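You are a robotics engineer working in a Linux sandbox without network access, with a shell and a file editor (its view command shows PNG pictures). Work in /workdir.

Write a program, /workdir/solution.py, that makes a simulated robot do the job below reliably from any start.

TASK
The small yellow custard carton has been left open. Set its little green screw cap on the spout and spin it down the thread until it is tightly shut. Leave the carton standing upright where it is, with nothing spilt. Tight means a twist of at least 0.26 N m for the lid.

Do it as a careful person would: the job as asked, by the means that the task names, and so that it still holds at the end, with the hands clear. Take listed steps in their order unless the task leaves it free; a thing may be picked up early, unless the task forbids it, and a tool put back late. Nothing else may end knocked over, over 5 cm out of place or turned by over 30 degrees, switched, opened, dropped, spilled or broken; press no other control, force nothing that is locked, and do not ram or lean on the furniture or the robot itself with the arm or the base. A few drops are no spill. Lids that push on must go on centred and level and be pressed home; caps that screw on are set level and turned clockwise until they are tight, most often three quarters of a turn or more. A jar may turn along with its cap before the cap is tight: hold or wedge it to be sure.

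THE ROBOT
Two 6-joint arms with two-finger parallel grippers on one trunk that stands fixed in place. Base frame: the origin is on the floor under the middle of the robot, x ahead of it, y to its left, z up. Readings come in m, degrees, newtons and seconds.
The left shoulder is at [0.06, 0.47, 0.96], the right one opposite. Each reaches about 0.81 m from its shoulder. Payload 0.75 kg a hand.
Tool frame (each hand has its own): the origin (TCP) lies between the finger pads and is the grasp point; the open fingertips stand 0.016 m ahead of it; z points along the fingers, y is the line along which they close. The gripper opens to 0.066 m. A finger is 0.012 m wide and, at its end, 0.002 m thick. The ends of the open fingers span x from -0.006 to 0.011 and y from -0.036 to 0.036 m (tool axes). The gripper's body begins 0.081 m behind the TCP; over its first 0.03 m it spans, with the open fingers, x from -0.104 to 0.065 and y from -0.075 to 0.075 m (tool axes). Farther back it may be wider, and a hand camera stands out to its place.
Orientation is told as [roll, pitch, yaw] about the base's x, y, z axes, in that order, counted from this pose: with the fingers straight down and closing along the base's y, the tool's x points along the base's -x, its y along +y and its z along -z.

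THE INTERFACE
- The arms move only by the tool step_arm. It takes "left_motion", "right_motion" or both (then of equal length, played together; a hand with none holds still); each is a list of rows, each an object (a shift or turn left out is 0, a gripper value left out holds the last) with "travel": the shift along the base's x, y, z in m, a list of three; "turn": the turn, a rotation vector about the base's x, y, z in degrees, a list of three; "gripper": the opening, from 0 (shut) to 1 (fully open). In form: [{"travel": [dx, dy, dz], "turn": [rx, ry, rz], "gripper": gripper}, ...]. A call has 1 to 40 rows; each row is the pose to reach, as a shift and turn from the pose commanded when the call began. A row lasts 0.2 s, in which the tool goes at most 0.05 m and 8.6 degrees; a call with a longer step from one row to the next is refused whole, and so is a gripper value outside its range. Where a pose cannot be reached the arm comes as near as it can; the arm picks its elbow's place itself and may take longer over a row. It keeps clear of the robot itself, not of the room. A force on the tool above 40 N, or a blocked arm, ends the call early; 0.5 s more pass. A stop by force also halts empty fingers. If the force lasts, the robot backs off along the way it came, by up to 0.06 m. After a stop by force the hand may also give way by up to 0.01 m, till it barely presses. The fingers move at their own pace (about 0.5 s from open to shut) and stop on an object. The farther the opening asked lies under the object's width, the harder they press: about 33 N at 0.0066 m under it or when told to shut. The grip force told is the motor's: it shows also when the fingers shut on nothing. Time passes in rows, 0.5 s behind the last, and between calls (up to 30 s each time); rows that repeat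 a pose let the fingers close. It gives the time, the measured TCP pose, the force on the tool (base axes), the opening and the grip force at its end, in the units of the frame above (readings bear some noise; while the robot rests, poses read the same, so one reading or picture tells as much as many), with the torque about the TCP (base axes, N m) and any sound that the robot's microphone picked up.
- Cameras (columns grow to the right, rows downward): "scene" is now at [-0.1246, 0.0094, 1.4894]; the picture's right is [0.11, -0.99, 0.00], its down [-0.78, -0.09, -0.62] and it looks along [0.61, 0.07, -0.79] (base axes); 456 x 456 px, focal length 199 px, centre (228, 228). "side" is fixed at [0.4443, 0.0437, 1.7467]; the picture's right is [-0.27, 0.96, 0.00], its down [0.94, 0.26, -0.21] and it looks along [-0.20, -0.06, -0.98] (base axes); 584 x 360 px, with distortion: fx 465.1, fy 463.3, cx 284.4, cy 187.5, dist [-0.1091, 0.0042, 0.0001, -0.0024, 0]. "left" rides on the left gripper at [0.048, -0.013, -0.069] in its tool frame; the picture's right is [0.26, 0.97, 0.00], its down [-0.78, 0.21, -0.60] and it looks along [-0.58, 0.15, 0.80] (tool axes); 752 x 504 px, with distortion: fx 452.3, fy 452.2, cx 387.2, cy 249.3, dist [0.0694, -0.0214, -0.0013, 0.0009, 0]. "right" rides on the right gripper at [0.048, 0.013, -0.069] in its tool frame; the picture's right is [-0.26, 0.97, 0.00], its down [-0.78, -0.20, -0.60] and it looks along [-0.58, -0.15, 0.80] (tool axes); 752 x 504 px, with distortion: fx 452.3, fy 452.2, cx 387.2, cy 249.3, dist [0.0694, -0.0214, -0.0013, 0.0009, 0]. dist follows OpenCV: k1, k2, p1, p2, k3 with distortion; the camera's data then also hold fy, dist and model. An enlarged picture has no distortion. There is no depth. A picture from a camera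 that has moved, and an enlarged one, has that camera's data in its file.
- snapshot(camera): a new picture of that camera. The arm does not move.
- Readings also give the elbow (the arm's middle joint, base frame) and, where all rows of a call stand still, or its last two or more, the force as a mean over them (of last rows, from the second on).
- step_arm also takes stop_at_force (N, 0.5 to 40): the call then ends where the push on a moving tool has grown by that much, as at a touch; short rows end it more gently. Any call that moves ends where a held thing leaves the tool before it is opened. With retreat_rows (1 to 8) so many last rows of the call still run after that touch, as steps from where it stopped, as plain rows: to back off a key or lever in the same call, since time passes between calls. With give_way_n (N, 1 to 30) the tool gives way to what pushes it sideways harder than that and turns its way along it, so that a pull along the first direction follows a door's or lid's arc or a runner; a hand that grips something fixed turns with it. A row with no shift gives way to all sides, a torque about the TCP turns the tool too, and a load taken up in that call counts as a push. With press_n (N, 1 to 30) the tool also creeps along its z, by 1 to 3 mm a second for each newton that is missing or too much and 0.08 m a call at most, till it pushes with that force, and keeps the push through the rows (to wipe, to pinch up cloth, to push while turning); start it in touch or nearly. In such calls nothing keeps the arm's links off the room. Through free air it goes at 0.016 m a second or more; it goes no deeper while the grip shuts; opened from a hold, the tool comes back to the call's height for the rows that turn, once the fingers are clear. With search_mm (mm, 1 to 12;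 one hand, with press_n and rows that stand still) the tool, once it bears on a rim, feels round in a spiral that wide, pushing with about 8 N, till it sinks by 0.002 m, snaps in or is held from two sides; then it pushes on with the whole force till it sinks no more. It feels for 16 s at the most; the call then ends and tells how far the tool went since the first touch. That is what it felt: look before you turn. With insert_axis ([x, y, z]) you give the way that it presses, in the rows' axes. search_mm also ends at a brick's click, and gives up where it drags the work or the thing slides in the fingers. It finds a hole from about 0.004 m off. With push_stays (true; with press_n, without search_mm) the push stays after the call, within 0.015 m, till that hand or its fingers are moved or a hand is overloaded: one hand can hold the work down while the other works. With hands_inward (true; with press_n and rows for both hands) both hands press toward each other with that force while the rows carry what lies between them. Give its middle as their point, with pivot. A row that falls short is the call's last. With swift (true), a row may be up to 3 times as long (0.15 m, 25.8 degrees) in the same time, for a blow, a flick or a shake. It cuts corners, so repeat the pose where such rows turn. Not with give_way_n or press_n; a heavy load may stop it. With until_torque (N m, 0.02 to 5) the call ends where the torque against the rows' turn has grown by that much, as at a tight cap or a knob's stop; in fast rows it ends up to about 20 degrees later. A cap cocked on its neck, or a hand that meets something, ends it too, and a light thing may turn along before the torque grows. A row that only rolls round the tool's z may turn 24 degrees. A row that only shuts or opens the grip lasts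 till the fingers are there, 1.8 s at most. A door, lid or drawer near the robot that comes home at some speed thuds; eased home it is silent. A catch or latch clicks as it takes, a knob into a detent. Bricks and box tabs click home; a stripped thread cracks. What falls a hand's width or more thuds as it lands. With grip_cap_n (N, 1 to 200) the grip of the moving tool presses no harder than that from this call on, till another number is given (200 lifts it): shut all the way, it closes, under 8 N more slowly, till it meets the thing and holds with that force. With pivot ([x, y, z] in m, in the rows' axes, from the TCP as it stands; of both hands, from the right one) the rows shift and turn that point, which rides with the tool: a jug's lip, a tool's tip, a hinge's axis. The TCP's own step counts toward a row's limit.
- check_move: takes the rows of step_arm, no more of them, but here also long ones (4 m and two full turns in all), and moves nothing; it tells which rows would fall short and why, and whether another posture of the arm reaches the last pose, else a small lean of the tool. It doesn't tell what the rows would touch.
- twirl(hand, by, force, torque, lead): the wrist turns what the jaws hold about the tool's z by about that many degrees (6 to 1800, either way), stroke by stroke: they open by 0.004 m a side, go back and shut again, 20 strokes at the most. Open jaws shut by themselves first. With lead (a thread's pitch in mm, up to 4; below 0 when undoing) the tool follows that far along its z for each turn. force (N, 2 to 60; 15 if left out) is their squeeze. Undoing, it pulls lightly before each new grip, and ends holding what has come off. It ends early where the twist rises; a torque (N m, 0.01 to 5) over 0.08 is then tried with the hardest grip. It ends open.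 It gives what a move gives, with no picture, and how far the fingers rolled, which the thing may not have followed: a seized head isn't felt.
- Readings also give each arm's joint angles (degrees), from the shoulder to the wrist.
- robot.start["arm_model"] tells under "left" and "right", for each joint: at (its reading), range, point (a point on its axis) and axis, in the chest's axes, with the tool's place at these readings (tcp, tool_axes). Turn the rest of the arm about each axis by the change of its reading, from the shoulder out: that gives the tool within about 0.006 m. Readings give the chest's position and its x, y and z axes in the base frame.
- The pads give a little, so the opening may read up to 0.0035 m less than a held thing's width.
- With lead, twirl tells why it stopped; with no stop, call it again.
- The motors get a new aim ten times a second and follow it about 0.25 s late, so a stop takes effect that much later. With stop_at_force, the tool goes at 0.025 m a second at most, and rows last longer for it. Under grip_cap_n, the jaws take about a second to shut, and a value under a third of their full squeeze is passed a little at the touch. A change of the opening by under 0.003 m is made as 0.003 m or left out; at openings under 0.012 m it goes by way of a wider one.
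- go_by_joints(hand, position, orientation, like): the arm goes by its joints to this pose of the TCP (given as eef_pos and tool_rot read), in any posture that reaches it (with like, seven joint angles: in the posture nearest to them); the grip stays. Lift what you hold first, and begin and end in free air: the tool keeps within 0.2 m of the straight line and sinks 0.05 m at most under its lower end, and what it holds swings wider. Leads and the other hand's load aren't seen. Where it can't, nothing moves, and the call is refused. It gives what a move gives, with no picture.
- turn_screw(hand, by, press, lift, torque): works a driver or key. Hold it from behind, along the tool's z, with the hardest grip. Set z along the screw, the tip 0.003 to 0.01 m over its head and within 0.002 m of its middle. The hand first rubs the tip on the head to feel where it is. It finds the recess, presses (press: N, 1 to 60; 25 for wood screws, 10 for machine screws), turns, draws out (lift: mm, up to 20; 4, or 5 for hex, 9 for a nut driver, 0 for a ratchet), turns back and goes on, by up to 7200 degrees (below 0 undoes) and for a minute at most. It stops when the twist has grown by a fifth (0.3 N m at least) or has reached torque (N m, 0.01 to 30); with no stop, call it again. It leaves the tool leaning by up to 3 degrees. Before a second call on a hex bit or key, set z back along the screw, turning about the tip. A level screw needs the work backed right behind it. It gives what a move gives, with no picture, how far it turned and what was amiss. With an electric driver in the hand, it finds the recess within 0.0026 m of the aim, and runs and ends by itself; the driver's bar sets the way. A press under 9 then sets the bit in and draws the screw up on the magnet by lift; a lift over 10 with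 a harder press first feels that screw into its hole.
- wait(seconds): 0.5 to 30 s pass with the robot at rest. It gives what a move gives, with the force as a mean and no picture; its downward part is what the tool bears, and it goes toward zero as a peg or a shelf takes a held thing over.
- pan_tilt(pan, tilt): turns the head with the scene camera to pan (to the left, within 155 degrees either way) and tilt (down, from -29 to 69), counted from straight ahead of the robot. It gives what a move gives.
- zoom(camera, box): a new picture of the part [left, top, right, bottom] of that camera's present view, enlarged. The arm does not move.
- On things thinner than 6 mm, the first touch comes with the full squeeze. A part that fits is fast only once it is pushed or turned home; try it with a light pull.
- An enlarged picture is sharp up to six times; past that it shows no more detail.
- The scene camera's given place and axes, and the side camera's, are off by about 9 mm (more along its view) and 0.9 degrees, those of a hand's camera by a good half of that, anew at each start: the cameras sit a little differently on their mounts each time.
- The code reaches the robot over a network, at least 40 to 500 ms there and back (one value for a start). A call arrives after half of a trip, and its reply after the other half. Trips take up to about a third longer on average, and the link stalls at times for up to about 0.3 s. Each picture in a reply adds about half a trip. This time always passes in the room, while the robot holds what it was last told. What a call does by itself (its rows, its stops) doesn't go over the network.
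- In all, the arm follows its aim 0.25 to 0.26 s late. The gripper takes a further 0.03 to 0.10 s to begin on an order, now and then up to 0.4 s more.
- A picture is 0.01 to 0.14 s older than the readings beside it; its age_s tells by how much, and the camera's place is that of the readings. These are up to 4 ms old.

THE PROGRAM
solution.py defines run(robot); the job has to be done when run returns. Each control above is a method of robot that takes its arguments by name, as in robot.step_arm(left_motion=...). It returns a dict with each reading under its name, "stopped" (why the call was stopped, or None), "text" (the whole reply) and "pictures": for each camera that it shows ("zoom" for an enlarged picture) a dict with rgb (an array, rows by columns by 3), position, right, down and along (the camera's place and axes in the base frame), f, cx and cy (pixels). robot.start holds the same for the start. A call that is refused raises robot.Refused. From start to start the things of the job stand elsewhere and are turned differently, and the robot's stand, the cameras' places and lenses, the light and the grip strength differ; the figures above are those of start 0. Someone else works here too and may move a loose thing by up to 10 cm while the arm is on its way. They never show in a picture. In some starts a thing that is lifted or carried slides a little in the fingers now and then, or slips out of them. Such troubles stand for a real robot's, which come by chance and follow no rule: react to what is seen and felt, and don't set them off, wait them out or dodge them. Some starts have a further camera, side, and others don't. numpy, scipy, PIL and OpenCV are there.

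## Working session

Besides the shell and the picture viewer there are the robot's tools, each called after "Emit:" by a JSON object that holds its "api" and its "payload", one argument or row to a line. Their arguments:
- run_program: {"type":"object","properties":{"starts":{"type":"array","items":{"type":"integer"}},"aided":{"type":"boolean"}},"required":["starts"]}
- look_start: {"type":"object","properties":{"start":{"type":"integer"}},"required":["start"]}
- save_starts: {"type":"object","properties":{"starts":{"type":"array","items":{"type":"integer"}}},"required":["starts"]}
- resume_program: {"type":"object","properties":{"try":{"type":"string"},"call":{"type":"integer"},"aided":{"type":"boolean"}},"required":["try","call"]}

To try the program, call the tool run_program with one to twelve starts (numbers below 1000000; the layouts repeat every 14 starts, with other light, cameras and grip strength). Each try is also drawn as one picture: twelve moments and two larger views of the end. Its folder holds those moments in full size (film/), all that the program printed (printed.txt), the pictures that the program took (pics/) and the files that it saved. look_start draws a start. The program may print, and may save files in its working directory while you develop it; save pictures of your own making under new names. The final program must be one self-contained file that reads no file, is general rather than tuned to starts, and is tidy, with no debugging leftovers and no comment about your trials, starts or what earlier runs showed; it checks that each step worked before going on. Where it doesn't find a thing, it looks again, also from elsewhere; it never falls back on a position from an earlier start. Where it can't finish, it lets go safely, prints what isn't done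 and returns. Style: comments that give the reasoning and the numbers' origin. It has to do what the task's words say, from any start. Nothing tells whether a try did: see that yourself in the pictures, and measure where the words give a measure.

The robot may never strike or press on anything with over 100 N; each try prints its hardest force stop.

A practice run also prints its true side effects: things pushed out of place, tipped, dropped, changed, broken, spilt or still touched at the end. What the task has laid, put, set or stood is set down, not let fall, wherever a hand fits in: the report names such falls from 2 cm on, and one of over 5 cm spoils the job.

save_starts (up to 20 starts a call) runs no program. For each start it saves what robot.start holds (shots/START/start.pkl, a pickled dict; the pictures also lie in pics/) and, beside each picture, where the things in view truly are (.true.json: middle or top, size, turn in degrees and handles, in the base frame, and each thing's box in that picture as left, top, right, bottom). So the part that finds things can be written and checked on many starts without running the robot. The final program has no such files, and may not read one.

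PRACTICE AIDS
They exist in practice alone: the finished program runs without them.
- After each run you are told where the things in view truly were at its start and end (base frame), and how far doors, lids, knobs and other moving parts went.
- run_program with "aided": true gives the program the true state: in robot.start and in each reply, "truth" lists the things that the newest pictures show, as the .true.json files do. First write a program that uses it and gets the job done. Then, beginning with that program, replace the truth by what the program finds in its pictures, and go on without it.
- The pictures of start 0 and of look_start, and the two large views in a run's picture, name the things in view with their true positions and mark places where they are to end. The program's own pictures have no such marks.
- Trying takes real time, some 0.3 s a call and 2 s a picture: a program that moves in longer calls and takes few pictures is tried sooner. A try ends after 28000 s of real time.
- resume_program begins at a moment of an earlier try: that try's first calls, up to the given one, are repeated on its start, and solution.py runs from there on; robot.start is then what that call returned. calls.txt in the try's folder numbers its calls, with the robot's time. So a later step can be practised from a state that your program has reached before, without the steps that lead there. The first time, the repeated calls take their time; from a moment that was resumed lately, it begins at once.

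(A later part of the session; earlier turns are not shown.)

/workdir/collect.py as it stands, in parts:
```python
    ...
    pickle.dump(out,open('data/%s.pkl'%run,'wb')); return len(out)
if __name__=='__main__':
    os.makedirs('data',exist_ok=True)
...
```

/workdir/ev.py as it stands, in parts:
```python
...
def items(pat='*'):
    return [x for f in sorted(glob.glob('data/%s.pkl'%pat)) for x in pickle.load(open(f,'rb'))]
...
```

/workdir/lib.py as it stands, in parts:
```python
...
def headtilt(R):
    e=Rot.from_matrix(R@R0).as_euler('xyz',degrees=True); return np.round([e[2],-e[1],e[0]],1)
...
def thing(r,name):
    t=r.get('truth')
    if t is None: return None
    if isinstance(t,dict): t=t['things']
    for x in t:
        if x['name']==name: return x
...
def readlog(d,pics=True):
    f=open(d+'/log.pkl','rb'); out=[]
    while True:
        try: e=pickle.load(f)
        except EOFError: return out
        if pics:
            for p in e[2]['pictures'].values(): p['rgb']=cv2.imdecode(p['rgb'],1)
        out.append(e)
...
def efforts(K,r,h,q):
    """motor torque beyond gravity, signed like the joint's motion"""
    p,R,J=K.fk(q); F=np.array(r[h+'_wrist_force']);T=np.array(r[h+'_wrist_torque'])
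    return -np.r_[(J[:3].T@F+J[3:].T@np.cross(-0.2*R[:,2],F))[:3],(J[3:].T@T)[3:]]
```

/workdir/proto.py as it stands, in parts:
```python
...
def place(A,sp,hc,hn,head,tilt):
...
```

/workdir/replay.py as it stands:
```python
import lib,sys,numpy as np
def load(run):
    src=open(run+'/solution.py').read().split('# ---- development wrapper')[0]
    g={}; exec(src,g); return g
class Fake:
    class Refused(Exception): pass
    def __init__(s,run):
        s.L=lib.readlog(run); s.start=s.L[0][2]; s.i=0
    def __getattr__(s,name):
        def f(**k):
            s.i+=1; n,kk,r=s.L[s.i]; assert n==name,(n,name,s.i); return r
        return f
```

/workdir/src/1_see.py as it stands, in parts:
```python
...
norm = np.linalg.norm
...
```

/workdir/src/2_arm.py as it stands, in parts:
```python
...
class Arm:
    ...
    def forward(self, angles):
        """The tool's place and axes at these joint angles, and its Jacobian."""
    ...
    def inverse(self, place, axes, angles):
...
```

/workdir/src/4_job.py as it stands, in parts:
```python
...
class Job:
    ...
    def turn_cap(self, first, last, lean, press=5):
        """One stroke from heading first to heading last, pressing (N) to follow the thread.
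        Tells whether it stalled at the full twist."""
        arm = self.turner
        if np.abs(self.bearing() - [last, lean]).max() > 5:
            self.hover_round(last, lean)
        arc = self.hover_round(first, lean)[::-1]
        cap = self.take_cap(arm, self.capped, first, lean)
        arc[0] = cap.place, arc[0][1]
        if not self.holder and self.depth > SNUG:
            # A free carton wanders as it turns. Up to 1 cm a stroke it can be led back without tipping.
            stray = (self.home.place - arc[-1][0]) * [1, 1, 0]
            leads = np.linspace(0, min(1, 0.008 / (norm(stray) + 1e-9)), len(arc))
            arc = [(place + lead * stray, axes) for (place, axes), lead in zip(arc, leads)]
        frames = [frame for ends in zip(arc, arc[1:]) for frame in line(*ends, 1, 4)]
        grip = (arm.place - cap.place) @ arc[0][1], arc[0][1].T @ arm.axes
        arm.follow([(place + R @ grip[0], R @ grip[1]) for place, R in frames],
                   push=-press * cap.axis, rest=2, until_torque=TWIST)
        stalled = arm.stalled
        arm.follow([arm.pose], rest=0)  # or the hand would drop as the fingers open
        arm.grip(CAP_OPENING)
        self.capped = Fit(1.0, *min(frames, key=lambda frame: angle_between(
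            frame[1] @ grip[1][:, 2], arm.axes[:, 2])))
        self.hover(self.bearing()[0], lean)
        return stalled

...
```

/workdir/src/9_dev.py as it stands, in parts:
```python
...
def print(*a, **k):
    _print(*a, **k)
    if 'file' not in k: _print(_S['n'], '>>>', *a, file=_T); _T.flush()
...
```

View /workdir/runs/025_start27/film.png

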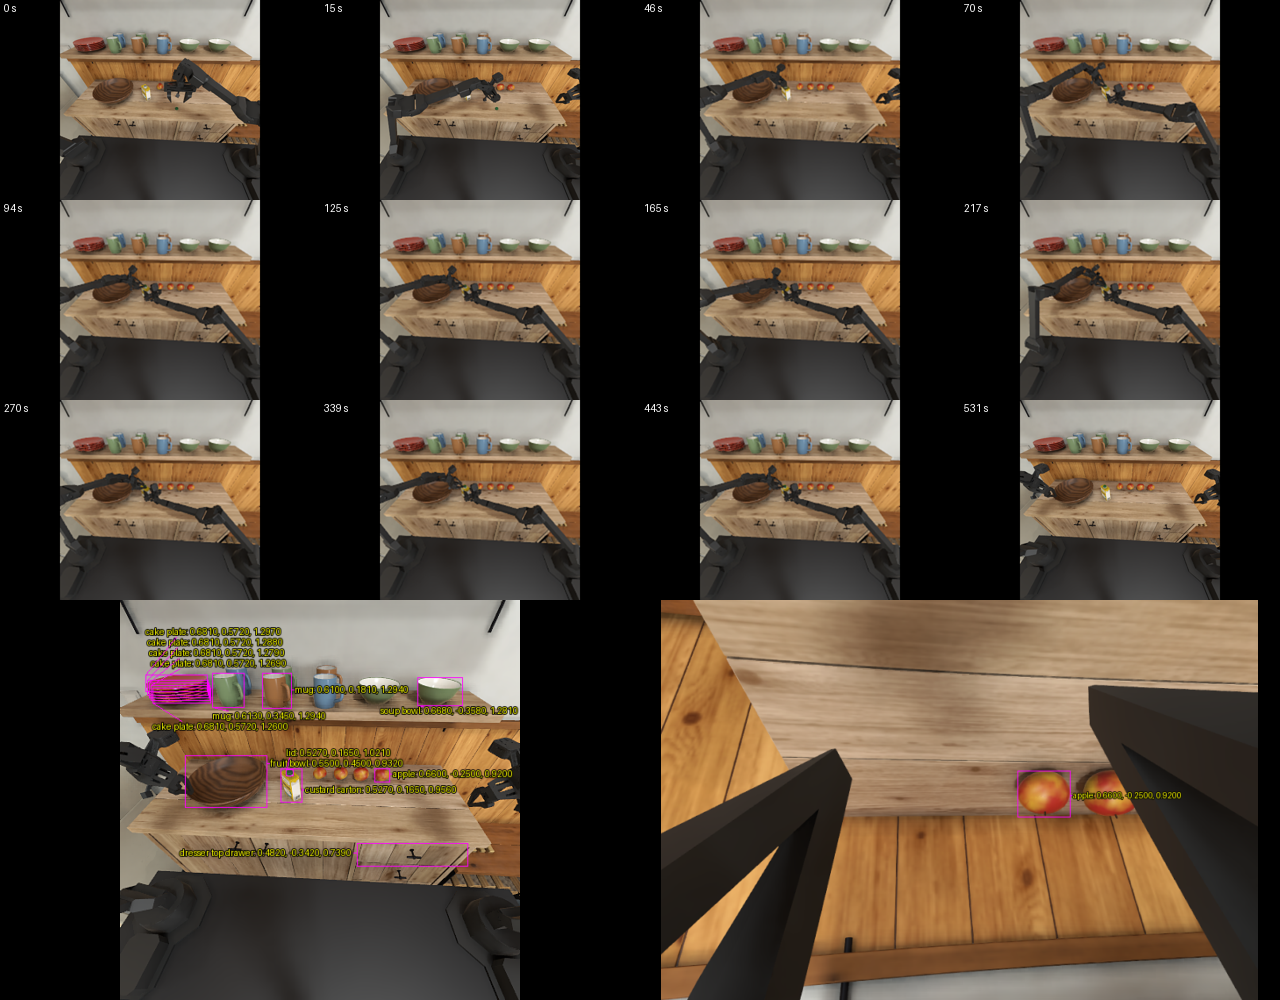

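```bash
cd /workdir; grep -B22 "Trouble" runs/025_start21/trace.txt | cut -c1-150; for s in 25 26 15; do echo == $s; grep -B2 -A3 " q0\.[01]" runs/025_start$s/trace.txt | cut -c1-150 | head -24; done
cat > t_moved.py <<'E'
import sys,glob,lib,numpy as np
for d in sorted(glob.glob('runs/%s_*'%sys.argv[1])):
    L=lib.readlog(d,False); last={}; out=[]
    for i,(n,k,r) in enumerate(L):
        for nm in('lid','custard carton'):
            t=lib.thing(r,nm)
            if t:
                c=np.array(t['centre'])
                if nm in last and np.linalg.norm(c-last[nm])>0.012 and (nm!='lid' or max(c[2],last[nm][2])<0.9): out.append((i,nm,np.round((c-last[nm])*1e3)))
                last[nm]=c
    print(d,out)
E
python3 t_moved.py '02[345]'
```

```text
213   L grip [ 399.9  199.9 1027.3] [-73  32  -1] gap 26.2 eff [-0.2  1.2 -0.6 -0.   0.4] 0.03 lid [ 400  196 1021] y111 t0 cus [400 196 957] y-89 t0
214   L follow [ 396.9  194.3 1034.1] [-5 35  6] gap 26.2 eff [-0.1  3.1 -1.3 -0.4  0.5] -0.13 lid [ 392  189 1022] y180 t3 cus [392 192 957] y-21 t2
215   L follow [ 397.2  193.8 1033.9] [-5 35  6] gap 26.2 eff [-0.5 -2.4  1.3  0.1 -0.4] 0.04 lid [ 392  188 1022] y179 t3 cus [392 191 958] y-21 t3
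216   L grip [ 397.9  193.6 1034.5] [-5 35  6] gap 46.2 eff [ 0.6 -0.9  0.7 -0.1 -0. ] -0.02 lid [ 393  195 1021] y179 t0 cus [393 195 956] y-21 t0
217   L move [ 398.1  193.1 1050.4] [-4 36  5] err [0.3 0.1 4.6]
218   L settle [ 391.   196.9 1047.7] [-2 35  3] err [-0.5  0.9  1.8]
219     locate_capped q0.82 [ 401.5  202.4 1014.7] [-0.3 -2.7]  depth 7.5 lid [ 393  195 1021] y179 t0 cus [393 195 956] y-21 t0
219     yaw 161
219 == turn_cap -23.0 -3.0 35
220   L settle [ 390.5  205.8 1049.7] [-24  34   3] err [-0.6  0.6  3.2]
221     locate_capped q0.74 [ 400.   201.2 1010.2] [ 0.5 -2.8]  depth 7.4 lid [ 393  195 1021] y179 t0 cus [393 195 956] y-21 t0
221     yaw 160
227   L settle [ 396.2  202.9 1030.9] [-24  33   3] err [-1.5  1.6  1. ]
228     cap_outline q0.97 [ 399.8  200.  1011. ] [ 0.5 -3. ]   lid [ 393  195 1021] y179 t0 cus [393 195 956] y-21 t0
234   L settle [ 398.6  199.8 1033.9] [-24  34   3] err [ 1.1 -0.3  3.1]
235     cap_outline q0.97 [ 399.5  200.2 1011. ] [ 0.4 -3.2]   lid [ 393  195 1021] y179 t0 cus [393 195 956] y-21 t0
241   L settle [ 397.6  199.3 1032.9] [-24  34   3] err [ 0.4 -0.9  2.2]
242     cap_outline q0.96 [ 399.8  200.3 1011.1] [ 0.3 -3.1]   lid [ 393  195 1021] y179 t0 cus [393 195 956] y-21 t0
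248   L settle [ 397.5  200.4 1028.5] [-24  33   3] err [-0.   0.1 -2.4]
249     cap_outline q0.96 [ 400.1  199.8 1011.2] [ 0.4 -3.1]   lid [ 393  195 1021] y179 t0 cus [393 195 956] y-21 t0
255   L settle [ 397.7  199.9 1026.9] [-25  33   3] err [-0.  0. -4.]
256     cap_outline q0.94 [ 399.9  199.9 1011.4] [ 0.3 -3.1]   lid [ 393  195 1021] y179 t0 cus [393 195 956] y-21 t0
256 >>> Trouble: the fingers do not get hold of the cap.
== 25
33   L move [ 410.1  187.8 1044.1] [-36  39  -5] err [0.9 0.  6.4]
34   L move [ 409.9  187.9 1044.1] [-36  39  -5] err [0.7 0.1 6.4]
35     locate_capped q0.04 [ 410.2  185.8 1024.9] [1.  4.7]  depth -0.0 lid [ 408  184 1029] y104 t3 cus [408 185 956] y-4 t0
36   L move [ 408.9  188.4 1060.5] [-37  39  -5] err [-1.5  0.1  4.4]
37     cap_outline q0.95 [ 409.5  186.5 1041.4] [0.8 4.7]   lid [ 408  184 1046] y104 t3 cus [408 185 956] y-4 t0
37     spout_outline q0.81 [ 409.3  186.4 1024.2] [2.2 1.9]   lid [ 408  184 1046] y104 t3 cus [408 185 956] y-4 t0
--
46   L move [ 410.8  187.6 1043.9] [-37  40  -4] err [ 1.5 -0.1  6. ]
47   L move [ 411.   187.5 1044.1] [-36  40  -5] err [ 1.7 -0.2  6.2]
48     locate_capped q0.10 [ 411.6  185.  1024.9] [0.7 4.9]  depth 7.9 lid [ 409  183 1029] y104 t4 cus [408 185 956] y-4 t0
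49   L move [ 410.9  188.  1060.7] [-37  40  -5] err [-0.6  0.1  4.6]
50     cap_outline q0.95 [ 411.9  185.9 1041.5] [0.4 5.1]   lid [ 410  184 1046] y104 t4 cus [408 185 956] y-4 t0
50     spout_outline q0.82 [ 409.7  186.3 1024.1] [2.1 1.9]   lid [ 410  184 1046] y104 t4 cus [408 185 956] y-4 t0
== 26
7   R move [ 382.5  -53.6 1067.9] [42 39 -1] err [  1.3  -2.  -10.1]
9   R move [377.7 -50.7 949. ] [42 40  0] err [-3.5  0.9  1.3]
10     cap_outline q0.17 [425.6  -1.7 898. ] [2.5 1.2]   lid [410 -50 895] y90 t0 cus [405  54 956] y-16 t0
12   R settle [365.3 -61.1 947.9] [43 40  0] err [-1.2 -0.4 -1.1]
13     cap_outline q0.96 [421.3 -64.3 878.1] [2.2 1.9]   lid [410 -50 895] y90 t0 cus [405  54 956] y-16 t0
14   R settle [411.1 -72.6 906.6] [42 37  0] err [-1.  -0.  -3.6]
== 15
20   R move [ 527.2  -38.4 1071.6] [32 45  1] err [ 1.1  1.6 -6.7]
21     cap_outline q0.96 [ 530.3  -36.6 1051.9] [ 1.2 -0.2]   lid [ 531  -42 1057] y119 t2 cus [527 -32 956] y173 t0
21     spout_outline q0.13 [ 585.1  -37.3 1019.3] [-2. -1.]   lid [ 531  -42 1057] y119 t2 cus [527 -32 956] y173 t0
22   R settle [ 515.3  -48.3 1072.6] [32 44  1] err [ 0.7 -1.7  1. ]
23     cap_outline q0.95 [ 517.6  -46.7 1052.5] [1.2 0.2]   lid [ 519  -52 1058] y118 t2 cus [527 -32 956] y173 t0
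23     spout_outline q0.64 [ 526.9  -26.1 1022.5] [-0.7  0.2]   lid [ 519  -52 1058] y118 t2 cus [527 -32 956] y173 t0
runs/023_start1 []
runs/023_start13 []
runs/023_start8 []
runs/023_start9 []
runs/024_start14 []
runs/024_start9 []
runs/025_start15 []
runs/025_start16 []
runs/025_start17 []
runs/025_start18 []
runs/025_start19 []
runs/025_start20 []
runs/025_start21 []
runs/025_start23 []
runs/025_start24 []
runs/025_start25 []
runs/025_start26 []
runs/025_start27 []
```

```bash
cd /workdir; cat > t_set.py <<'E'
import sys,numpy as np
from replay import *
np.set_printoptions(precision=2,suppress=True,linewidth=200)
run,a,b=sys.argv[1],int(sys.argv[2]),int(sys.argv[3])
g=load(run); F=Fake(run); A=g['Arm']; old=A.follow; G=g['GIVE']
class Stop(BaseException): pass
def follow(self,path,*x,**k):
    if F.i>b: raise Stop
    q0=self.angles.copy(); aim0=self.aim.copy(); goal=self.inverse(*path[-1],q0); p0=self.place.copy()
    old(self,path,*x,**k)
    if F.i>=a: print(F.i,'want',np.degrees(goal-q0)[:5],'got',np.degrees(self.angles-q0)[:5],'eff',np.round(self.efforts[:5],1),'aimeff',np.round((self.aim-self.angles)[:5]/G[:5],1),'err',np.round((self.place-path[-1][0])*1e3,1))
A.follow=follow; g['print']=lambda *a:None
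try: g['run'](F)
except (Stop,IndexError): pass
E
python3 t_set.py runs/025_start21 222 255
```

```text
222 want [-0.48  2.76  0.4   0.04 -2.14] got [-0.54  3.03  0.6   0.19 -1.95] eff [-0.6  1.7  1.3 -0.  -0.4] aimeff [-0.4  1.4  1.2 -0.1 -0.6] err [-0.7  0.9 -3.8]
223 want [ 0.05 -0.27 -0.2  -0.15 -0.19] got [-0.16 -0.62 -0.25  0.22 -0.64] eff [ 0.1 -2.5 -1.8 -0.1 -0.4] aimeff [ 0.4 -2.5 -1.8 -0.2 -0.1] err [ 0.9 -0.4  3.4]
224 want [ 0.22  0.34  0.05 -0.37  0.45] got [ 0.09  0.49 -0.08 -0.58  0.38] eff [ 0.4  0.9  0.1 -0.1  0.4] aimeff [ 0.7  1.2  0.2 -0.1  0.4] err [1.6 0.3 0.2]
225 want [ 0.12 -0.14  0.14  0.21  0.08] got [ 0.15 -0.57  0.1   0.33  0.5 ] eff [ 0.2 -3.   1.6  0.1  0.2] aimeff [ 0.5 -2.6  1.6  0.  -0. ] err [-1.3  1.   2.7]
226 want [-0.03  0.42  0.04 -0.12 -0.42] got [ 0.01  0.69  0.02  0.02 -0.77] eff [-0.2  1.7  0.6 -0.1 -0.4] aimeff [-0.1  1.4  0.2 -0.2 -0.1] err [ 0.4 -1.7 -1.4]
227 want [-0.04 -0.27  0.02 -0.14  0.35] got [ 0.   -0.55  0.04 -0.12  0.95] eff [-0.3 -2.8 -1.2  0.  -0.1] aimeff [-0.1 -2.7 -0.6 -0.1 -0.4] err [-1.5  1.6  1. ]
229 want [ 0.13  0.36 -0.28 -0.08 -0.39] got [ 0.14  0.61 -0.09 -0.22 -0.47] eff [ 0.7  1.5 -2.3 -0.1 -0.3] aimeff [ 0.5  1.4 -2.6 -0.1 -0.3] err [ 0.   0.3 -2.9]
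230 want [-0.01 -0.25 -0.19  0.15  0.08] got [ 0.05 -0.63 -0.17 -0.16 -0.07] eff [ 0.4 -3.  -2.4 -0.1  0.3] aimeff [ 0.  -2.7 -2.5  0.2  0.5] err [0.1 0.1 3.2]
231 want [-0.07  0.38 -0.02  0.31  0.16] got [-0.    0.79 -0.16  0.38  0.65] eff [ 0.4  1.4 -0.1 -0.1  0.3] aimeff [-0.3  1.1  0.3  0.   0. ] err [-0.5  0.1 -3. ]
232 want [-0.06 -0.41  0.14 -0.07 -0.5 ] got [-0.32 -0.8   0.03  0.24 -0.58] eff [-0.7 -2.6  1.9  0.1 -0.4] aimeff [ 0.1 -2.5  1.9 -0.2 -0.3] err [0.7 0.8 3.5]
233 want [ 0.25  0.38  0.11 -0.31  0.09] got [ 0.26  0.68  0.23 -0.48  0.38] eff [ 0.5  0.9  0.8 -0.1  0.3] aimeff [ 0.4  1.1  1.2 -0.1  0.1] err [-0.3  1.1 -3.4]
234 want [-0.01 -0.3  -0.12  0.17 -0.29] got [-0.07 -0.43 -0.43  0.12 -0.28] eff [-0.2 -2.3 -0.8  0.1 -0.3] aimeff [ 0.1 -2.7 -0.8  0.1 -0.4] err [ 1.1 -0.3  3.1]
236 want [ 0.08  0.08  0.37  0.03 -0.02] got [ 0.05  0.23  0.49  0.17 -0.17] eff [-0.2  1.8  2.   0.  -0.2] aimeff [ 0.3  1.6  1.4 -0.1  0. ] err [-0.1 -0.2 -1.8]
237 want [ 0.03 -0.15 -0.12 -0.14  0.15] got [ 0.09 -0.63 -0.09 -0.15  0.15] eff [ 0.  -3.  -2.7 -0.   0.3] aimeff [-0.2 -2.5 -2.3 -0.1  0.3] err [-0.8  0.2  3.4]
238 want [-0.06  0.48 -0.03  0.01 -0.01] got [-0.04  0.74 -0.11 -0.04 -0.09] eff [0.1 1.3 0.7 0.  0.1] aimeff [-0.3  1.2  0.5  0.   0.1] err [ 0.6 -0.7 -1.2]
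239 want [-0.02 -0.27  0.09  0.05  0.08] got [-0.02 -0.64  0.14  0.18  0.12] eff [ 0.1 -2.8  1.7  0.1  0.2] aimeff [ 0.1 -2.6  1.5 -0.1  0.3] err [-0.8  0.4  2.3]
240 want [-0.    0.37 -0.05 -0.13 -0.04] got [ 0.06  0.7   0.02 -0.34  0.18] eff [ 0.4  1.1 -1.1 -0.1  0.4] aimeff [-0.   1.1 -0.5  0.  -0. ] err [-0.2  0.5 -3.1]
241 want [-0.07 -0.33 -0.07  0.21 -0.22] got [-0.   -0.4  -0.3   0.17 -0.23] eff [-0.3 -2.4 -2.1  0.1 -0.1] aimeff [-0.6 -2.8 -1.5  0.1 -0.2] err [ 0.4 -0.9  2.2]
243 want [-0.11  0.09  0.18  0.08  0.03] got [-0.23  0.11  0.54  0.47 -0.22] eff [-0.5  1.6  2.1  0.1 -0.3] aimeff [-0.2  1.7  0.8 -0.1  0.1] err [-0.8  0.5 -2.6]
244 want [ 0.12 -0.02 -0.36 -0.39  0.24] got [-0.01  0.07 -0.64 -0.49  0.59] eff [ 0.6 -0.1 -2.5 -0.   0.4] aimeff [ 0.8 -0.1 -1.5 -0.   0.1] err [1.1 1.  0.7]
245 want [ 0.13 -0.09  0.27  0.09 -0.34] got [ 0.35 -0.48  0.28 -0.25 -0.26] eff [ 0.2 -2.4  2.1 -0.1 -0.3] aimeff [ 0.  -2.4  1.7  0.2 -0.4] err [-0.9 -0.1  3. ]
246 want [-0.22  0.39 -0.01  0.35 -0.09] got [-0.03  0.62 -0.06  0.29 -0.26] eff [-0.7  1.9  0.6  0.  -0.4] aimeff [-1.   1.5  0.4  0.1 -0.3] err [-0.2 -1.8 -1.1]
247 want [-0.2  -0.23  0.05  0.06  0.17] got [-0.19 -0.52  0.07  0.05  0.22] eff [ 0.2 -3.2 -1.6 -0.1  0.4] aimeff [-0.5 -2.9 -0.8 -0.1  0.3] err [-0.4  0.5  1.9]
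248 want [-0.    0.29 -0.03  0.01 -0.05] got [-0.03  0.57 -0.02  0.1   0.06] eff [-0.4  1.7  0.2  0.  -0.2] aimeff [-0.1  1.4  0.1 -0.  -0.1] err [-0.   0.1 -2.4]
250 want [ 0.05 -0.19 -0.12 -0.1  -0.08] got [-0.02 -0.55 -0.23 -0.15 -0.27] eff [ 0.2 -2.2 -1.2 -0.1 -0.3] aimeff [ 0.1 -2.4 -1.4 -0.1 -0.2] err [0.8 0.  3.8]
251 want [0.08 0.36 0.11 0.05 0.19] got [ 0.06  0.47  0.25 -0.08  0.43] eff [0.6 1.2 0.  0.1 0.3] aimeff [0.5 1.4 0.6 0.1 0.1] err [-0.3  1.2 -2. ]
252 want [ 0.02 -0.11 -0.13  0.13 -0.24] got [-0.01 -0.35 -0.25  0.27 -0.16] eff [-0.4 -2.8 -2.3  0.1 -0.1] aimeff [-0.1 -2.8 -1.9  0.  -0.3] err [-0.1  0.   2.3]
253 want [ 0.03  0.24  0.11 -0.15 -0.08] got [ 0.04  0.48  0.23 -0.01 -0.43] eff [ 0.2  1.6  1.7 -0.2 -0.1] aimeff [-0.   1.4  1.3 -0.2  0. ] err [ 0.2 -1.1 -2.2]
254 want [-0.01 -0.25 -0.11 -0.14  0.35] got [-0.04 -0.65 -0.19 -0.17  0.5 ] eff [-0.2 -3.5 -2.9 -0.1  0.4] aimeff [ 0.  -2.9 -2.2 -0.1  0.2] err [-0.1  0.8  3.3]
255 want [ 0.04  0.4   0.08  0.04 -0.16] got [-0.02  0.67  0.45  0.1  -0.56] eff [-0.4  2.   2.2  0.1 -0.4] aimeff [-0.1  1.5  0.9 -0.  -0. ] err [-0.  0. -4.]
```

```bash
cd /workdir; cat > t_fr.py <<'E'
"""collect per-move data without replaying the vision"""
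import sys,glob,pickle,numpy as np,lib
from replay import *
from multiprocessing import Pool
def one(run):
    g=load(run); F=Fake(run); A=g['Arm']; old=A.follow; out=[]
    def follow(self,path,opening=None,push=None,**k):
        q0=self.angles.copy(); aim0=self.aim.copy(); e0=self.efforts.copy(); gap=self.gap
        old(self,path,opening,push,**k)
        q=q0; goal=q0; d=np.zeros(6)
        for p in path:
            q=self.inverse(*p,q); m=np.abs(q-goal)>np.radians(0.06); d=np.where(m,np.sign(q-goal),d); goal=np.where(m,q,goal)
        out.append(dict(i=F.i,hand=self.hand,q0=q0,aim0=aim0,e0=e0,goal=goal,d=d,q1=self.angles.copy(),e1=self.efforts.copy(),push=push,n=len(path),gap=gap,J=self.forward(self.angles)[2],stalled=self.stalled,axes=self.axes.copy(),tq=k.get('until_torque')))
    A.follow=follow; g['print']=lambda *a:None
    try: g['run'](F)
    except (IndexError,AssertionError) as e: print(run,'ended',repr(e))
    return run,out
if __name__=='__main__':
    with Pool(2) as P: R=dict(P.map(one,sorted(glob.glob('runs/%s_*'%sys.argv[1])),1))
    pickle.dump(R,open('data/moves_%s.pk'%sys.argv[1],'wb'))
E
time OMP_NUM_THREADS=1 python3 t_fr.py 025
```

```text
real	4m21.498s
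user	7m45.856s
sys	0m8.256s
```

```bash
cd /workdir; cat > t_fr2.py <<'E'
import pickle,numpy as np
np.set_printoptions(precision=2,suppress=True,linewidth=200)
R=pickle.load(open('data/moves_025.pk','rb'))
GIVE=np.radians([0.25,0.45,0.25,1.4,0.7,1e-9]); FR=np.array([[0.43,1.8,1.5,0.09,0.37,0],[-0.43,-3.3,-2,-0.09,-0.37,0]])
def sim(mode,gain,verbose=False):
    allr=[];allp=[]
    for run,M in R.items():
        fr={h:FR.copy() for h in('left','right')}; res=[];pos=[];E=[]
        for m in M:
            if m['push'] is not None or not m['d'].any(): continue
            f=fr[m['hand']]; d=m['d']; want=m['goal']-m['q0']; short=np.abs(want).max()<0.03
            f0=np.where(d>0,*FR); f1=np.where(d>0,*f); built=(m['aim0']-m['q0'])/GIVE
            l0=np.where(built*d>np.abs(f0),built,f0)*(d!=0); l1=np.where(built*d>np.abs(f1),built,f1)*(d!=0)
            o=m['q1']-m['goal']+GIVE*(l1-l0)
            moved=(m['q1']-m['q0'])*d>np.radians(0.08)
            if short: res.append(np.where(d!=0,np.degrees(o)*d,np.nan)); pos.append(m['J'][:3]@o*1e3); E.append(np.where(moved,m['e1']*d,np.nan))
            for j in range(5):
                k=0 if d[j]>0 else 1
                if d[j] and moved[j] and np.abs(want).max()<0.1:
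                    if mode=='eff': f[k,j]+=gain*(m['e1'][j]-f[k,j])
                if d[j] and mode=='pos' and np.abs(want).max()<0.1 and l1[j]==f1[j]: f[k,j]-=gain*o[j]/GIVE[j]
        res=np.array(res);pos=np.array(pos)
        if verbose: print(run[9:],len(res),'mean over',np.nanmean(res,0)[:5],'rms pos',np.sqrt((pos**2).mean(0)),'eff',np.nanmean(E,0)[:5],'f1',fr['left'][:,1])
        allr.append(res);allp.append(pos)
    print(mode,gain,'rms',np.sqrt(np.nanmean(np.concatenate(allr)**2,0))[:5],'pos',np.sqrt((np.concatenate(allp)**2).mean(0)))
sim('none',0,True)
for g in(.1,.2,.3): sim('eff',g); sim('pos',g)
sim('pos',0.2,True)
E
python3 t_fr2.py
```

```text
start15 15 mean over [ 0.01 -0.02  0.26  0.03  0.2 ] rms pos [0.52 0.93 2.97] eff [0.33 3.19 1.75 0.1  0.3 ] f1 [ 1.8 -3.3]
start16 13 mean over [ 0.02  0.11 -0.    0.04  0.16] rms pos [0.67 0.84 1.55] eff [0.29 2.73 2.06 0.08 0.26] f1 [ 1.8 -3.3]
start17 21 mean over [-0.04  0.11  0.01  0.12  0.06] rms pos [0.91 0.63 1.99] eff [0.38 3.16 1.92 0.07 0.36] f1 [ 1.8 -3.3]
start18 10 mean over [0.02 0.04 0.03 0.16 0.06] rms pos [0.86 0.45 1.53] eff [0.2  2.7  1.46 0.03 0.36] f1 [ 1.8 -3.3]
start19 28 mean over [0.01 0.12 0.03 0.07 0.11] rms pos [0.95 0.76 2.6 ] eff [0.27 2.61 2.12 0.06 0.29] f1 [ 1.8 -3.3]
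start20 20 mean over [-0.01 -0.01  0.26 -0.01  0.16] rms pos [0.59 0.51 2.1 ] eff [0.24 2.86 1.74 0.06 0.38] f1 [ 1.8 -3.3]
start21 72 mean over [-0.    0.28  0.1   0.03  0.16] rms pos [0.67 0.84 2.63] eff [0.42 2.34 1.96 0.08 0.25] f1 [ 1.8 -3.3]
start23 31 mean over [-0.03 -0.07 -0.07  0.05  0.02] rms pos [0.84 0.9  1.63] eff [0.41 3.   1.93 0.09 0.32] f1 [ 1.8 -3.3]
start24 21 mean over [-0.03  0.04  0.07  0.13  0.  ] rms pos [0.95 0.73 2.77] eff [0.43 3.87 1.55 0.07 0.36] f1 [ 1.8 -3.3]
start25 28 mean over [-0.01  0.13  0.08  0.09  0.07] rms pos [0.49 0.69 1.41] eff [0.33 2.45 1.88 0.05 0.23] f1 [ 1.8 -3.3]
start26 19 mean over [-0.02  0.03 -0.01  0.09  0.05] rms pos [0.7  0.75 1.85] eff [0.17 2.54 1.23 0.09 0.24] f1 [ 1.8 -3.3]
start27 50 mean over [-0.01  0.08  0.09  0.06  0.1 ] rms pos [0.77 0.76 1.74] eff [0.38 2.94 1.71 0.03 0.26] f1 [ 1.8 -3.3]
none 0 rms [0.12 0.24 0.32 0.35 0.27] pos [0.75 0.77 2.18]
eff 0.1 rms [0.12 0.23 0.33 0.35 0.26] pos [0.75 0.76 2.36]
pos 0.1 rms [0.12 0.19 0.32 0.35 0.26] pos [0.75 0.72 1.8 ]
eff 0.2 rms [0.12 0.24 0.33 0.35 0.26] pos [0.77 0.76 2.45]
pos 0.2 rms [0.12 0.19 0.32 0.35 0.27] pos [0.78 0.75 1.82]
eff 0.3 rms [0.12 0.24 0.33 0.35 0.26] pos [0.78 0.77 2.51]
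pos 0.3 rms [0.12 0.19 0.33 0.36 0.27] pos [0.82 0.78 1.86]
start15 15 mean over [0.02 0.03 0.27 0.01 0.09] rms pos [0.77 0.89 3.16] eff [0.33 3.19 1.75 0.1  0.3 ] f1 [ 1.8  -3.41]
start16 13 mean over [ 0.04  0.08 -0.08  0.09  0.08] rms pos [0.65 0.84 1.12] eff [0.29 2.73 2.06 0.08 0.26] f1 [ 1.71 -2.88]
start17 21 mean over [-0.05  0.09  0.    0.09  0.01] rms pos [0.87 0.67 1.86] eff [0.38 3.16 1.92 0.07 0.36] f1 [ 1.72 -2.83]
start18 10 mean over [ 0.02  0.06 -0.01  0.12 -0.  ] rms pos [0.91 0.37 1.67] eff [0.2  2.7  1.46 0.03 0.36] f1 [ 1.53 -3.43]
start19 28 mean over [0.05 0.03 0.06 0.1  0.09] rms pos [1.15 0.95 2.46] eff [0.27 2.61 2.12 0.06 0.29] f1 [ 1.88 -2.77]
start20 20 mean over [-0.    0.02  0.12 -0.02  0.05] rms pos [0.62 0.51 2.04] eff [0.24 2.86 1.74 0.06 0.38] f1 [ 1.74 -3.37]
start21 72 mean over [ 0.02  0.01  0.03 -0.    0.07] rms pos [0.59 0.72 1.28] eff [0.42 2.34 1.96 0.08 0.25] f1 [ 1.46 -2.34]
start23 31 mean over [-0.02 -0.07 -0.06  0.02  0.01] rms pos [0.92 0.84 1.85] eff [0.41 3.   1.93 0.09 0.32] f1 [ 1.93 -3.45]
start24 21 mean over [-0.04  0.04 -0.02  0.12 -0.04] rms pos [0.89 0.83 2.21] eff [0.43 3.87 1.55 0.07 0.36] f1 [ 1.81 -3.2 ]
start25 28 mean over [ 0.02  0.   -0.02  0.06 -0.06] rms pos [0.47 0.46 1.23] eff [0.33 2.45 1.88 0.05 0.23] f1 [ 1.57 -2.64]
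start26 19 mean over [-0.03  0.03 -0.02  0.12  0.03] rms pos [0.84 0.74 1.75] eff [0.17 2.54 1.23 0.09 0.24] f1 [ 1.85 -3.16]
start27 50 mean over [-0.01  0.02  0.08  0.02  0.05] rms pos [0.79 0.78 1.65] eff [0.38 2.94 1.71 0.03 0.26] f1 [ 1.72 -3.29]
pos 0.2 rms [0.12 0.19 0.32 0.35 0.27] pos [0.78 0.75 1.82]
```

```bash
cd /workdir; cat > t_tw.py <<'E'
import pickle,numpy as np,lib,sys
np.set_printoptions(precision=2,suppress=True,linewidth=200)
R=pickle.load(open('data/moves_025.pk','rb'))
for run,M in R.items():
    L=lib.readlog(run,False); t=0; rel=None; T=[]
    for n,k,r in L:
        a,b=lib.thing(r,'lid'),lib.thing(r,'custard carton')
        if a and b and 1.01<a['centre'][2]<1.0255 and np.linalg.norm(np.subtract(a['centre'],b['centre'])[:2])<0.012:
            x=a['yaw']-b['yaw']; t+=0 if rel is None else (rel-x+180)%360-180; rel=x
        T.append(t)
    out=[]
    for m in M:
        if m['tq'] and T[m['i']]>225 and m['push'].any():
            i=m['i']; h,l,_=lib.headtilt(m['axes']); r=L[i][2]; r0=L[i-1][2]; hd=m['hand']
            out.append('   %d>%d h%.0f l%.0f n%d %s roll %.2f>%.2f tz %.2f>%.2f grip %.0f'%(T[i-1],T[min(i+5,len(T)-1)],h,l,m['n'],'STALL' if m['stalled'] else '     ',m['e0'][5],m['e1'][5],r0[hd+'_wrist_torque'][2],r[hd+'_wrist_torque'][2],r[hd+'_gripper_force']))
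    print(run[9:]); print('\n'.join(out[-7:]))
E
python3 t_tw.py
```

```text
start15
   204>241 h53 l54 n10       roll -0.05>-0.41 tz 0.03>0.15 grip 34
   241>259 h71 l53 n10 STALL roll 0.10>-0.08 tz 0.08>-0.34 grip 33
   259>266 h84 l52 n12 STALL roll -0.08>-0.09 tz -0.41>-0.47 grip 33
start16
   213>256 h-52 l32 n18 STALL roll 0.02>0.20 tz -0.07>-0.29 grip 33
   257>270 h-51 l33 n12 STALL roll -0.03>0.07 tz 0.07>-0.16 grip 33
start17
   194>258 h-69 l34 n18 STALL roll -0.00>0.13 tz -0.02>-0.37 grip 25
   258>264 h-42 l33 n12 STALL roll 0.11>0.04 tz -0.02>-0.29 grip 25
start18
   214>256 h-48 l34 n18 STALL roll -0.00>0.22 tz -0.14>-0.37 grip 33
   256>262 h-44 l34 n12 STALL roll 0.00>0.06 tz 0.08>-0.19 grip 33
start19
   185>253 h-76 l33 n20       roll 0.07>-0.04 tz -0.14>0.47 grip 21
   253>270 h-74 l35 n20       roll 0.02>-0.35 tz 0.25>0.65 grip 21
   270>270 h-42 l34 n18 STALL roll -0.04>0.12 tz 0.20>-0.32 grip 21
   270>270 h-37 l34 n12 STALL roll -0.08>0.21 tz 0.00>-0.40 grip 21
start20
   190>255 h-78 l34 n20       roll -0.06>-0.07 tz -0.03>0.40 grip 31
   255>264 h-24 l33 n20 STALL roll 0.01>0.03 tz -0.19>-0.01 grip 32
   264>270 h-44 l32 n12 STALL roll 0.01>0.10 tz 0.04>-0.15 grip 32
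start21
   189>242 h-74 l32 n20       roll -0.04>-0.01 tz 0.09>0.18 grip 28
   242>248 h-76 l32 n15       roll -0.02>0.16 tz -0.15>0.27 grip 28
   249>261 h-20 l34 n18 STALL roll -0.07>0.11 tz -0.29>-0.31 grip 28
   261>263 h-37 l33 n12 STALL roll -0.04>0.18 tz 0.00>-0.45 grip 28
start23
   196>257 h-66 l41 n18       roll -0.05>-0.09 tz -0.07>0.46 grip 22
   258>270 h-12 l36 n18 STALL roll -0.03>0.12 tz -0.03>-0.45 grip 22
   270>270 h-45 l53 n11 STALL roll 0.04>-0.05 tz -0.06>0.07 grip 22
start24
   270>270 h-52 l36 n18 STALL roll -0.15>0.12 tz 0.21>-0.39 grip 24
   270>269 h-93 l36 n12       roll -0.08>-0.45 tz 0.15>0.81 grip 24
   269>270 h-34 l39 n20 STALL roll -0.10>0.09 tz 0.22>-0.42 grip 24
   270>269 h-93 l35 n12       roll -0.09>-0.32 tz 0.06>0.70 grip 23
   269>270 h-28 l39 n18 STALL roll -0.11>0.17 tz -0.07>-0.53 grip 24
   270>270 h-35 l38 n18 STALL roll -0.06>0.02 tz -0.06>-0.32 grip 24
   270>270 h-68 l35 n10 STALL roll -0.04>0.13 tz -0.07>-0.59 grip 24
start25
   193>245 h-77 l38 n18       roll -0.08>0.04 tz 0.09>0.19 grip 33
   244>248 h-72 l38 n12       roll -0.00>0.25 tz 0.00>0.31 grip 33
   249>263 h-16 l33 n18 STALL roll -0.05>0.07 tz 0.09>-0.20 grip 33
   263>267 h-34 l36 n12 STALL roll -0.06>0.18 tz 0.02>-0.42 grip 33
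start26
   218>261 h-119 l34 n12 STALL roll 0.01>-0.14 tz -0.06>-0.06 grip 29
   261>265 h-82 l33 n12 STALL roll 0.03>0.17 tz -0.01>-0.58 grip 29
start27
   269>269 h-97 l56 n10       roll 0.08>-0.27 tz 0.32>0.88 grip 33
   269>269 h-33 l52 n20 STALL roll 0.10>-0.04 tz 0.12>-0.08 grip 33
   269>269 h-97 l55 n12       roll 0.01>-0.32 tz 0.42>0.90 grip 33
   269>269 h-97 l55 n20       roll 0.09>-0.32 tz 0.06>0.80 grip 33
   269>269 h-76 l55 n18 STALL roll -0.04>0.02 tz 0.12>-0.21 grip 34
   270>269 h-93 l56 n10       roll -0.03>-0.26 tz 0.17>0.80 grip 33
   270>269 h-95 l56 n18       roll 0.12>-0.23 tz 0.11>0.86 grip 32
```

```bash
cd /workdir; cat > t_tw2.py <<'E'
import pickle,numpy as np,lib,sys
R=pickle.load(open('data/moves_025.pk','rb'))
for run,M in R.items():
    L=lib.readlog(run,False); t=0; rel=None; T=[]
    for n,k,r in L:
        a,b=lib.thing(r,'lid'),lib.thing(r,'custard carton')
        if a and b and 1.01<a['centre'][2]<1.0255 and np.linalg.norm(np.subtract(a['centre'],b['centre'])[:2])<0.012:
            x=a['yaw']-b['yaw']; t+=0 if rel is None else (rel-x+180)%360-180; rel=x
        T.append(t)
    out=[]
    for m in M:
        if m['tq'] and m['push'].any() and not m['stalled']:
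            i=m['i']; h,l,_=lib.headtilt(m['axes']); r=L[i][2]; hd=m['hand']
            out.append('%d:%.2f'%(T[min(i+5,len(T)-1)],r[hd+'_wrist_torque'][2]))
    print(run[9:],hd,' '.join(out))
E
python3 t_tw2.py
```

```text
start15 right 65:0.06 129:0.34 166:0.13 204:0.05 241:0.15
start16 left 69:0.20 141:0.21 213:0.21
start17 left 62:0.26 127:0.20 194:0.20
start18 left 70:0.27 140:0.28 214:0.28
start19 left 62:0.15 121:0.16 184:0.27 253:0.47 270:0.65
start20 left 62:0.27 122:0.27 189:0.26 255:0.40
start21 left 62:0.18 124:0.25 189:0.22 242:0.18 248:0.27
start23 left 64:0.33 132:0.22 196:0.15 257:0.46
start24 left 71:0.28 137:0.26 212:0.23 270:0.82 270:0.78 269:0.81 269:0.70
start25 left 63:0.22 129:0.24 193:0.14 245:0.19 248:0.31
start26 left 58:0.24 114:0.25 172:0.27 219:0.30
start27 left 66:0.39 134:0.37 203:0.35 268:0.77 269:0.88 269:0.90 269:0.80 269:0.80 269:0.86
```

```bash
cd /workdir; sed -n '/== seat_cap/,/>>> The cap sits/p' runs/025_start25/trace.txt | cut -c1-125 | head -64; cat t_plan.py
```

```text
17 == seat_cap
18   L move [399.1  28.5 968.9] [-52  36  -2] err [-0.3 -0.7  1.9]
19   L move [ 400.4   27.7 1078.9] [-53  36  -2] err [ 1.3 -0.8  0.9]
20   L move [ 380.5  206.3 1088.7] [-39  37   0] err [-1.3  1.8  6. ]
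21     cap_outline q0.96 [ 381.1  205.8 1069. ] [-0.6  0.4]   lid [ 381  204 1075] y105 t3 cus [408 185 956] y-4 t0
21     spout_outline q0.86 [ 406.8  184.6 1021.5] [2.3 1.8]   lid [ 381  204 1075] y105 t3 cus [408 185 956] y-4 t0
22   L move [ 408.3  185.6 1056.1] [-37  35  -3] err [ 0.4 -0.4 -1.1]
23     cap_outline q0.95 [ 408.   184.9 1036.6] [2.4 1.4]   lid [ 407  183 1041] y105 t0 cus [408 185 956] y-4 t0
23     spout_outline q0.81 [ 408.5  186.2 1023.3] [2.5 1.7]   lid [ 407  183 1041] y105 t0 cus [408 185 956] y-4 t0
24   L settle [ 408.8  187.1 1048.7] [-37  35  -3] err [-0.4 -0.1 -1.1]
25     cap_outline q0.71 [ 408.4  186.5 1029.4] [ 3.5 -1.1]   lid [ 408  184 1034] y105 t1 cus [408 185 956] y-4 t0
25     spout_outline q0.78 [ 409.4  186.4 1023.1] [2.3 1.8]   lid [ 408  184 1034] y105 t1 cus [408 185 956] y-4 t0
28   L settle [ 410.1  188.1 1045.4] [-36  38  -5] err [0.6 0.1 0.1]
29   L move [ 411.3  186.9 1044.7] [-36  39  -5] err [ 2.1 -0.9  7. ]
30   L move [ 410.4  187.7 1044.2] [-36  39  -5] err [ 1.2 -0.1  6.5]
31   L move [ 409.9  188.  1044.1] [-36  39  -5] err [0.7 0.2 6.4]
32   L move [ 410.3  187.3 1044.2] [-36  39  -5] err [ 1.1 -0.5  6.5]
33   L move [ 410.1  187.8 1044.1] [-36  39  -5] err [0.9 0.  6.4]
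34   L move [ 409.9  187.9 1044.1] [-36  39  -5] err [0.7 0.1 6.4]
35     locate_capped q0.04 [ 410.2  185.8 1024.9] [1.  4.7]  depth -0.0 lid [ 408  184 1029] y104 t3 cus [408 185 956] y-4 t0
36   L move [ 408.9  188.4 1060.5] [-37  39  -5] err [-1.5  0.1  4.4]
37     cap_outline q0.95 [ 409.5  186.5 1041.4] [0.8 4.7]   lid [ 408  184 1046] y104 t3 cus [408 185 956] y-4 t0
37     spout_outline q0.81 [ 409.3  186.4 1024.2] [2.2 1.9]   lid [ 408  184 1046] y104 t3 cus [408 185 956] y-4 t0
38   L settle [ 409.2  188.  1048.9] [-38  36  -3] err [-0.2  0.4 -1.5]
39     cap_outline q0.80 [ 408.6  187.4 1029.8] [ 4.3 -1.8]   lid [ 408  185 1034] y104 t1 cus [408 185 956] y-4 t0
39     spout_outline q0.77 [ 409.5  186.1 1023.4] [2.2 1.8]   lid [ 408  185 1034] y104 t1 cus [408 185 956] y-4 t0
41   L settle [ 409.5  187.6 1045.3] [-36  39  -5] err [-0.1 -0.4 -0.2]
42   L move [ 412.   186.5 1044.8] [-36  40  -5] err [ 2.7 -1.2  6.9]
43   L move [ 410.8  187.4 1044.1] [-37  40  -5] err [ 1.5 -0.3  6.2]
44   L move [ 410.9  187.3 1044.1] [-37  40  -5] err [ 1.6 -0.4  6.2]
45   L move [ 410.8  187.5 1044. ] [-37  40  -5] err [ 1.5 -0.2  6.1]
46   L move [ 410.8  187.6 1043.9] [-37  40  -4] err [ 1.5 -0.1  6. ]
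47   L move [ 411.   187.5 1044.1] [-36  40  -5] err [ 1.7 -0.2  6.2]
48     locate_capped q0.10 [ 411.6  185.  1024.9] [0.7 4.9]  depth 7.9 lid [ 409  183 1029] y104 t4 cus [408 185 956] y-4 t0
49   L move [ 410.9  188.  1060.7] [-37  40  -5] err [-0.6  0.1  4.6]
50     cap_outline q0.95 [ 411.9  185.9 1041.5] [0.4 5.1]   lid [ 410  184 1046] y104 t4 cus [408 185 956] y-4 t0
50     spout_outline q0.82 [ 409.7  186.3 1024.1] [2.1 1.9]   lid [ 410  184 1046] y104 t4 cus [408 185 956] y-4 t0
51   L settle [ 410.5  188.5 1050. ] [-38  37  -3] err [ 0.9  0.9 -0.5]
52     cap_outline q0.82 [ 410.4  187.5 1030.5] [1.9 1.1]   lid [ 410  185 1035] y104 t0 cus [408 185 956] y-4 t0
52     spout_outline q0.78 [ 409.4  186.2 1023.6] [2.2 1.8]   lid [ 410  185 1035] y104 t0 cus [408 185 956] y-4 t0
53   L settle [ 409.5  187.6 1044.8] [-38  37  -4] err [-0.3  0.1 -1.3]
54   L move [ 409.7  187.5 1039. ] [-38  38  -3] err [0.2 0.2 0.5]
55     locate_capped q0.62 [ 410.1  186.2 1019.5] [2.3 1.2]  depth 4.9 lid [ 409  184 1024] y104 t1 cus [408 184 957] y-4 t1
56   L grip [ 409.2  188.1 1037.7] [-38  37  -3] gap 46.3 eff [-0.1 -0.8 -0.4 -0.1 -0.3] -0.04 lid [ 407  184 1024] y104 t0 c
57   L move [ 409.4  188.5 1056.4] [-38  37  -3] err [-0.3 -0.   5.2]
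58   L settle [ 401.7  195.5 1053.1] [-38  34  -3] err [-0.5  1.1  1.8]
59     locate_capped q0.61 [ 408.   184.7 1019.1] [1.4 2. ]  depth 4.6 lid [ 407  184 1024] y104 t0 cus [407 184 956] y-4 t0
59     yaw 177
59 >>> The cap sits 4.6 mm deep on the spout.
import pickle,time
exec(open('src/1_see.py').read()+open('src/2_arm.py').read()+open('src/3_plan.py').read())
class R: start=pickle.load(open('shots/0/start.pkl','rb'))
L,Rr=Arm(R,'left'),Arm(R,'right')
LAY=[(.43,.09,-17,.41,-.05),(.527,-.032,173,.46,-.05),(.439,.1,89,.41,-.05),(.453,.124,-63,.41,-.1),(.473,.087,-82,.41,-.05),(.437,.167,127,.41,-.1),(.485,.07,-48,.41,-.05),(.393,.188,-1,.41,0),(.426,.192,-173,.41,-.1),(.544,.113,-82,.41,.05),(.448,.122,57,.46,0),(.408,.185,-4,.41,0),(.405,.054,-16,.41,-.05),(.528,.161,40,.41,-.1)]
if __name__=='__main__':
  for i,(x,y,yaw,cx,cy) in enumerate(LAY):
    t=time.time(); k=standing([x,y,RIM_HEIGHT],yaw); c=standing([cx,cy,COUNTER])
    rm,arm,g=plan_carry([L,Rr],c,k,k); put=plan_grasp(arm,k,g.lean)
    T,H=sorted([L,Rr],key=lambda a:norm(k.place-a.shoulder)); s=plan_stroke(T,k); t1=time.time()-t
    hs=[plan_hold(H,T,standing(k.place,y)) for y in range(0,180,10)]
    h=plan_hold(H,T,k)
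    print(i,'%.3f'%rm,arm.hand,'pick %.0f lean %d put %.0f'%(g.heading,g.lean,put.heading),'stroke %.0f %.0f %d'%s,''.join('.' if h is None else 'H' for h in hs),yaw%180,h and (round(h),np.round(plan_stroke(T,k,balls(carton_grasp(k,h),1)))),'%.1f %.1f'%(t1,time.time()-t))
```

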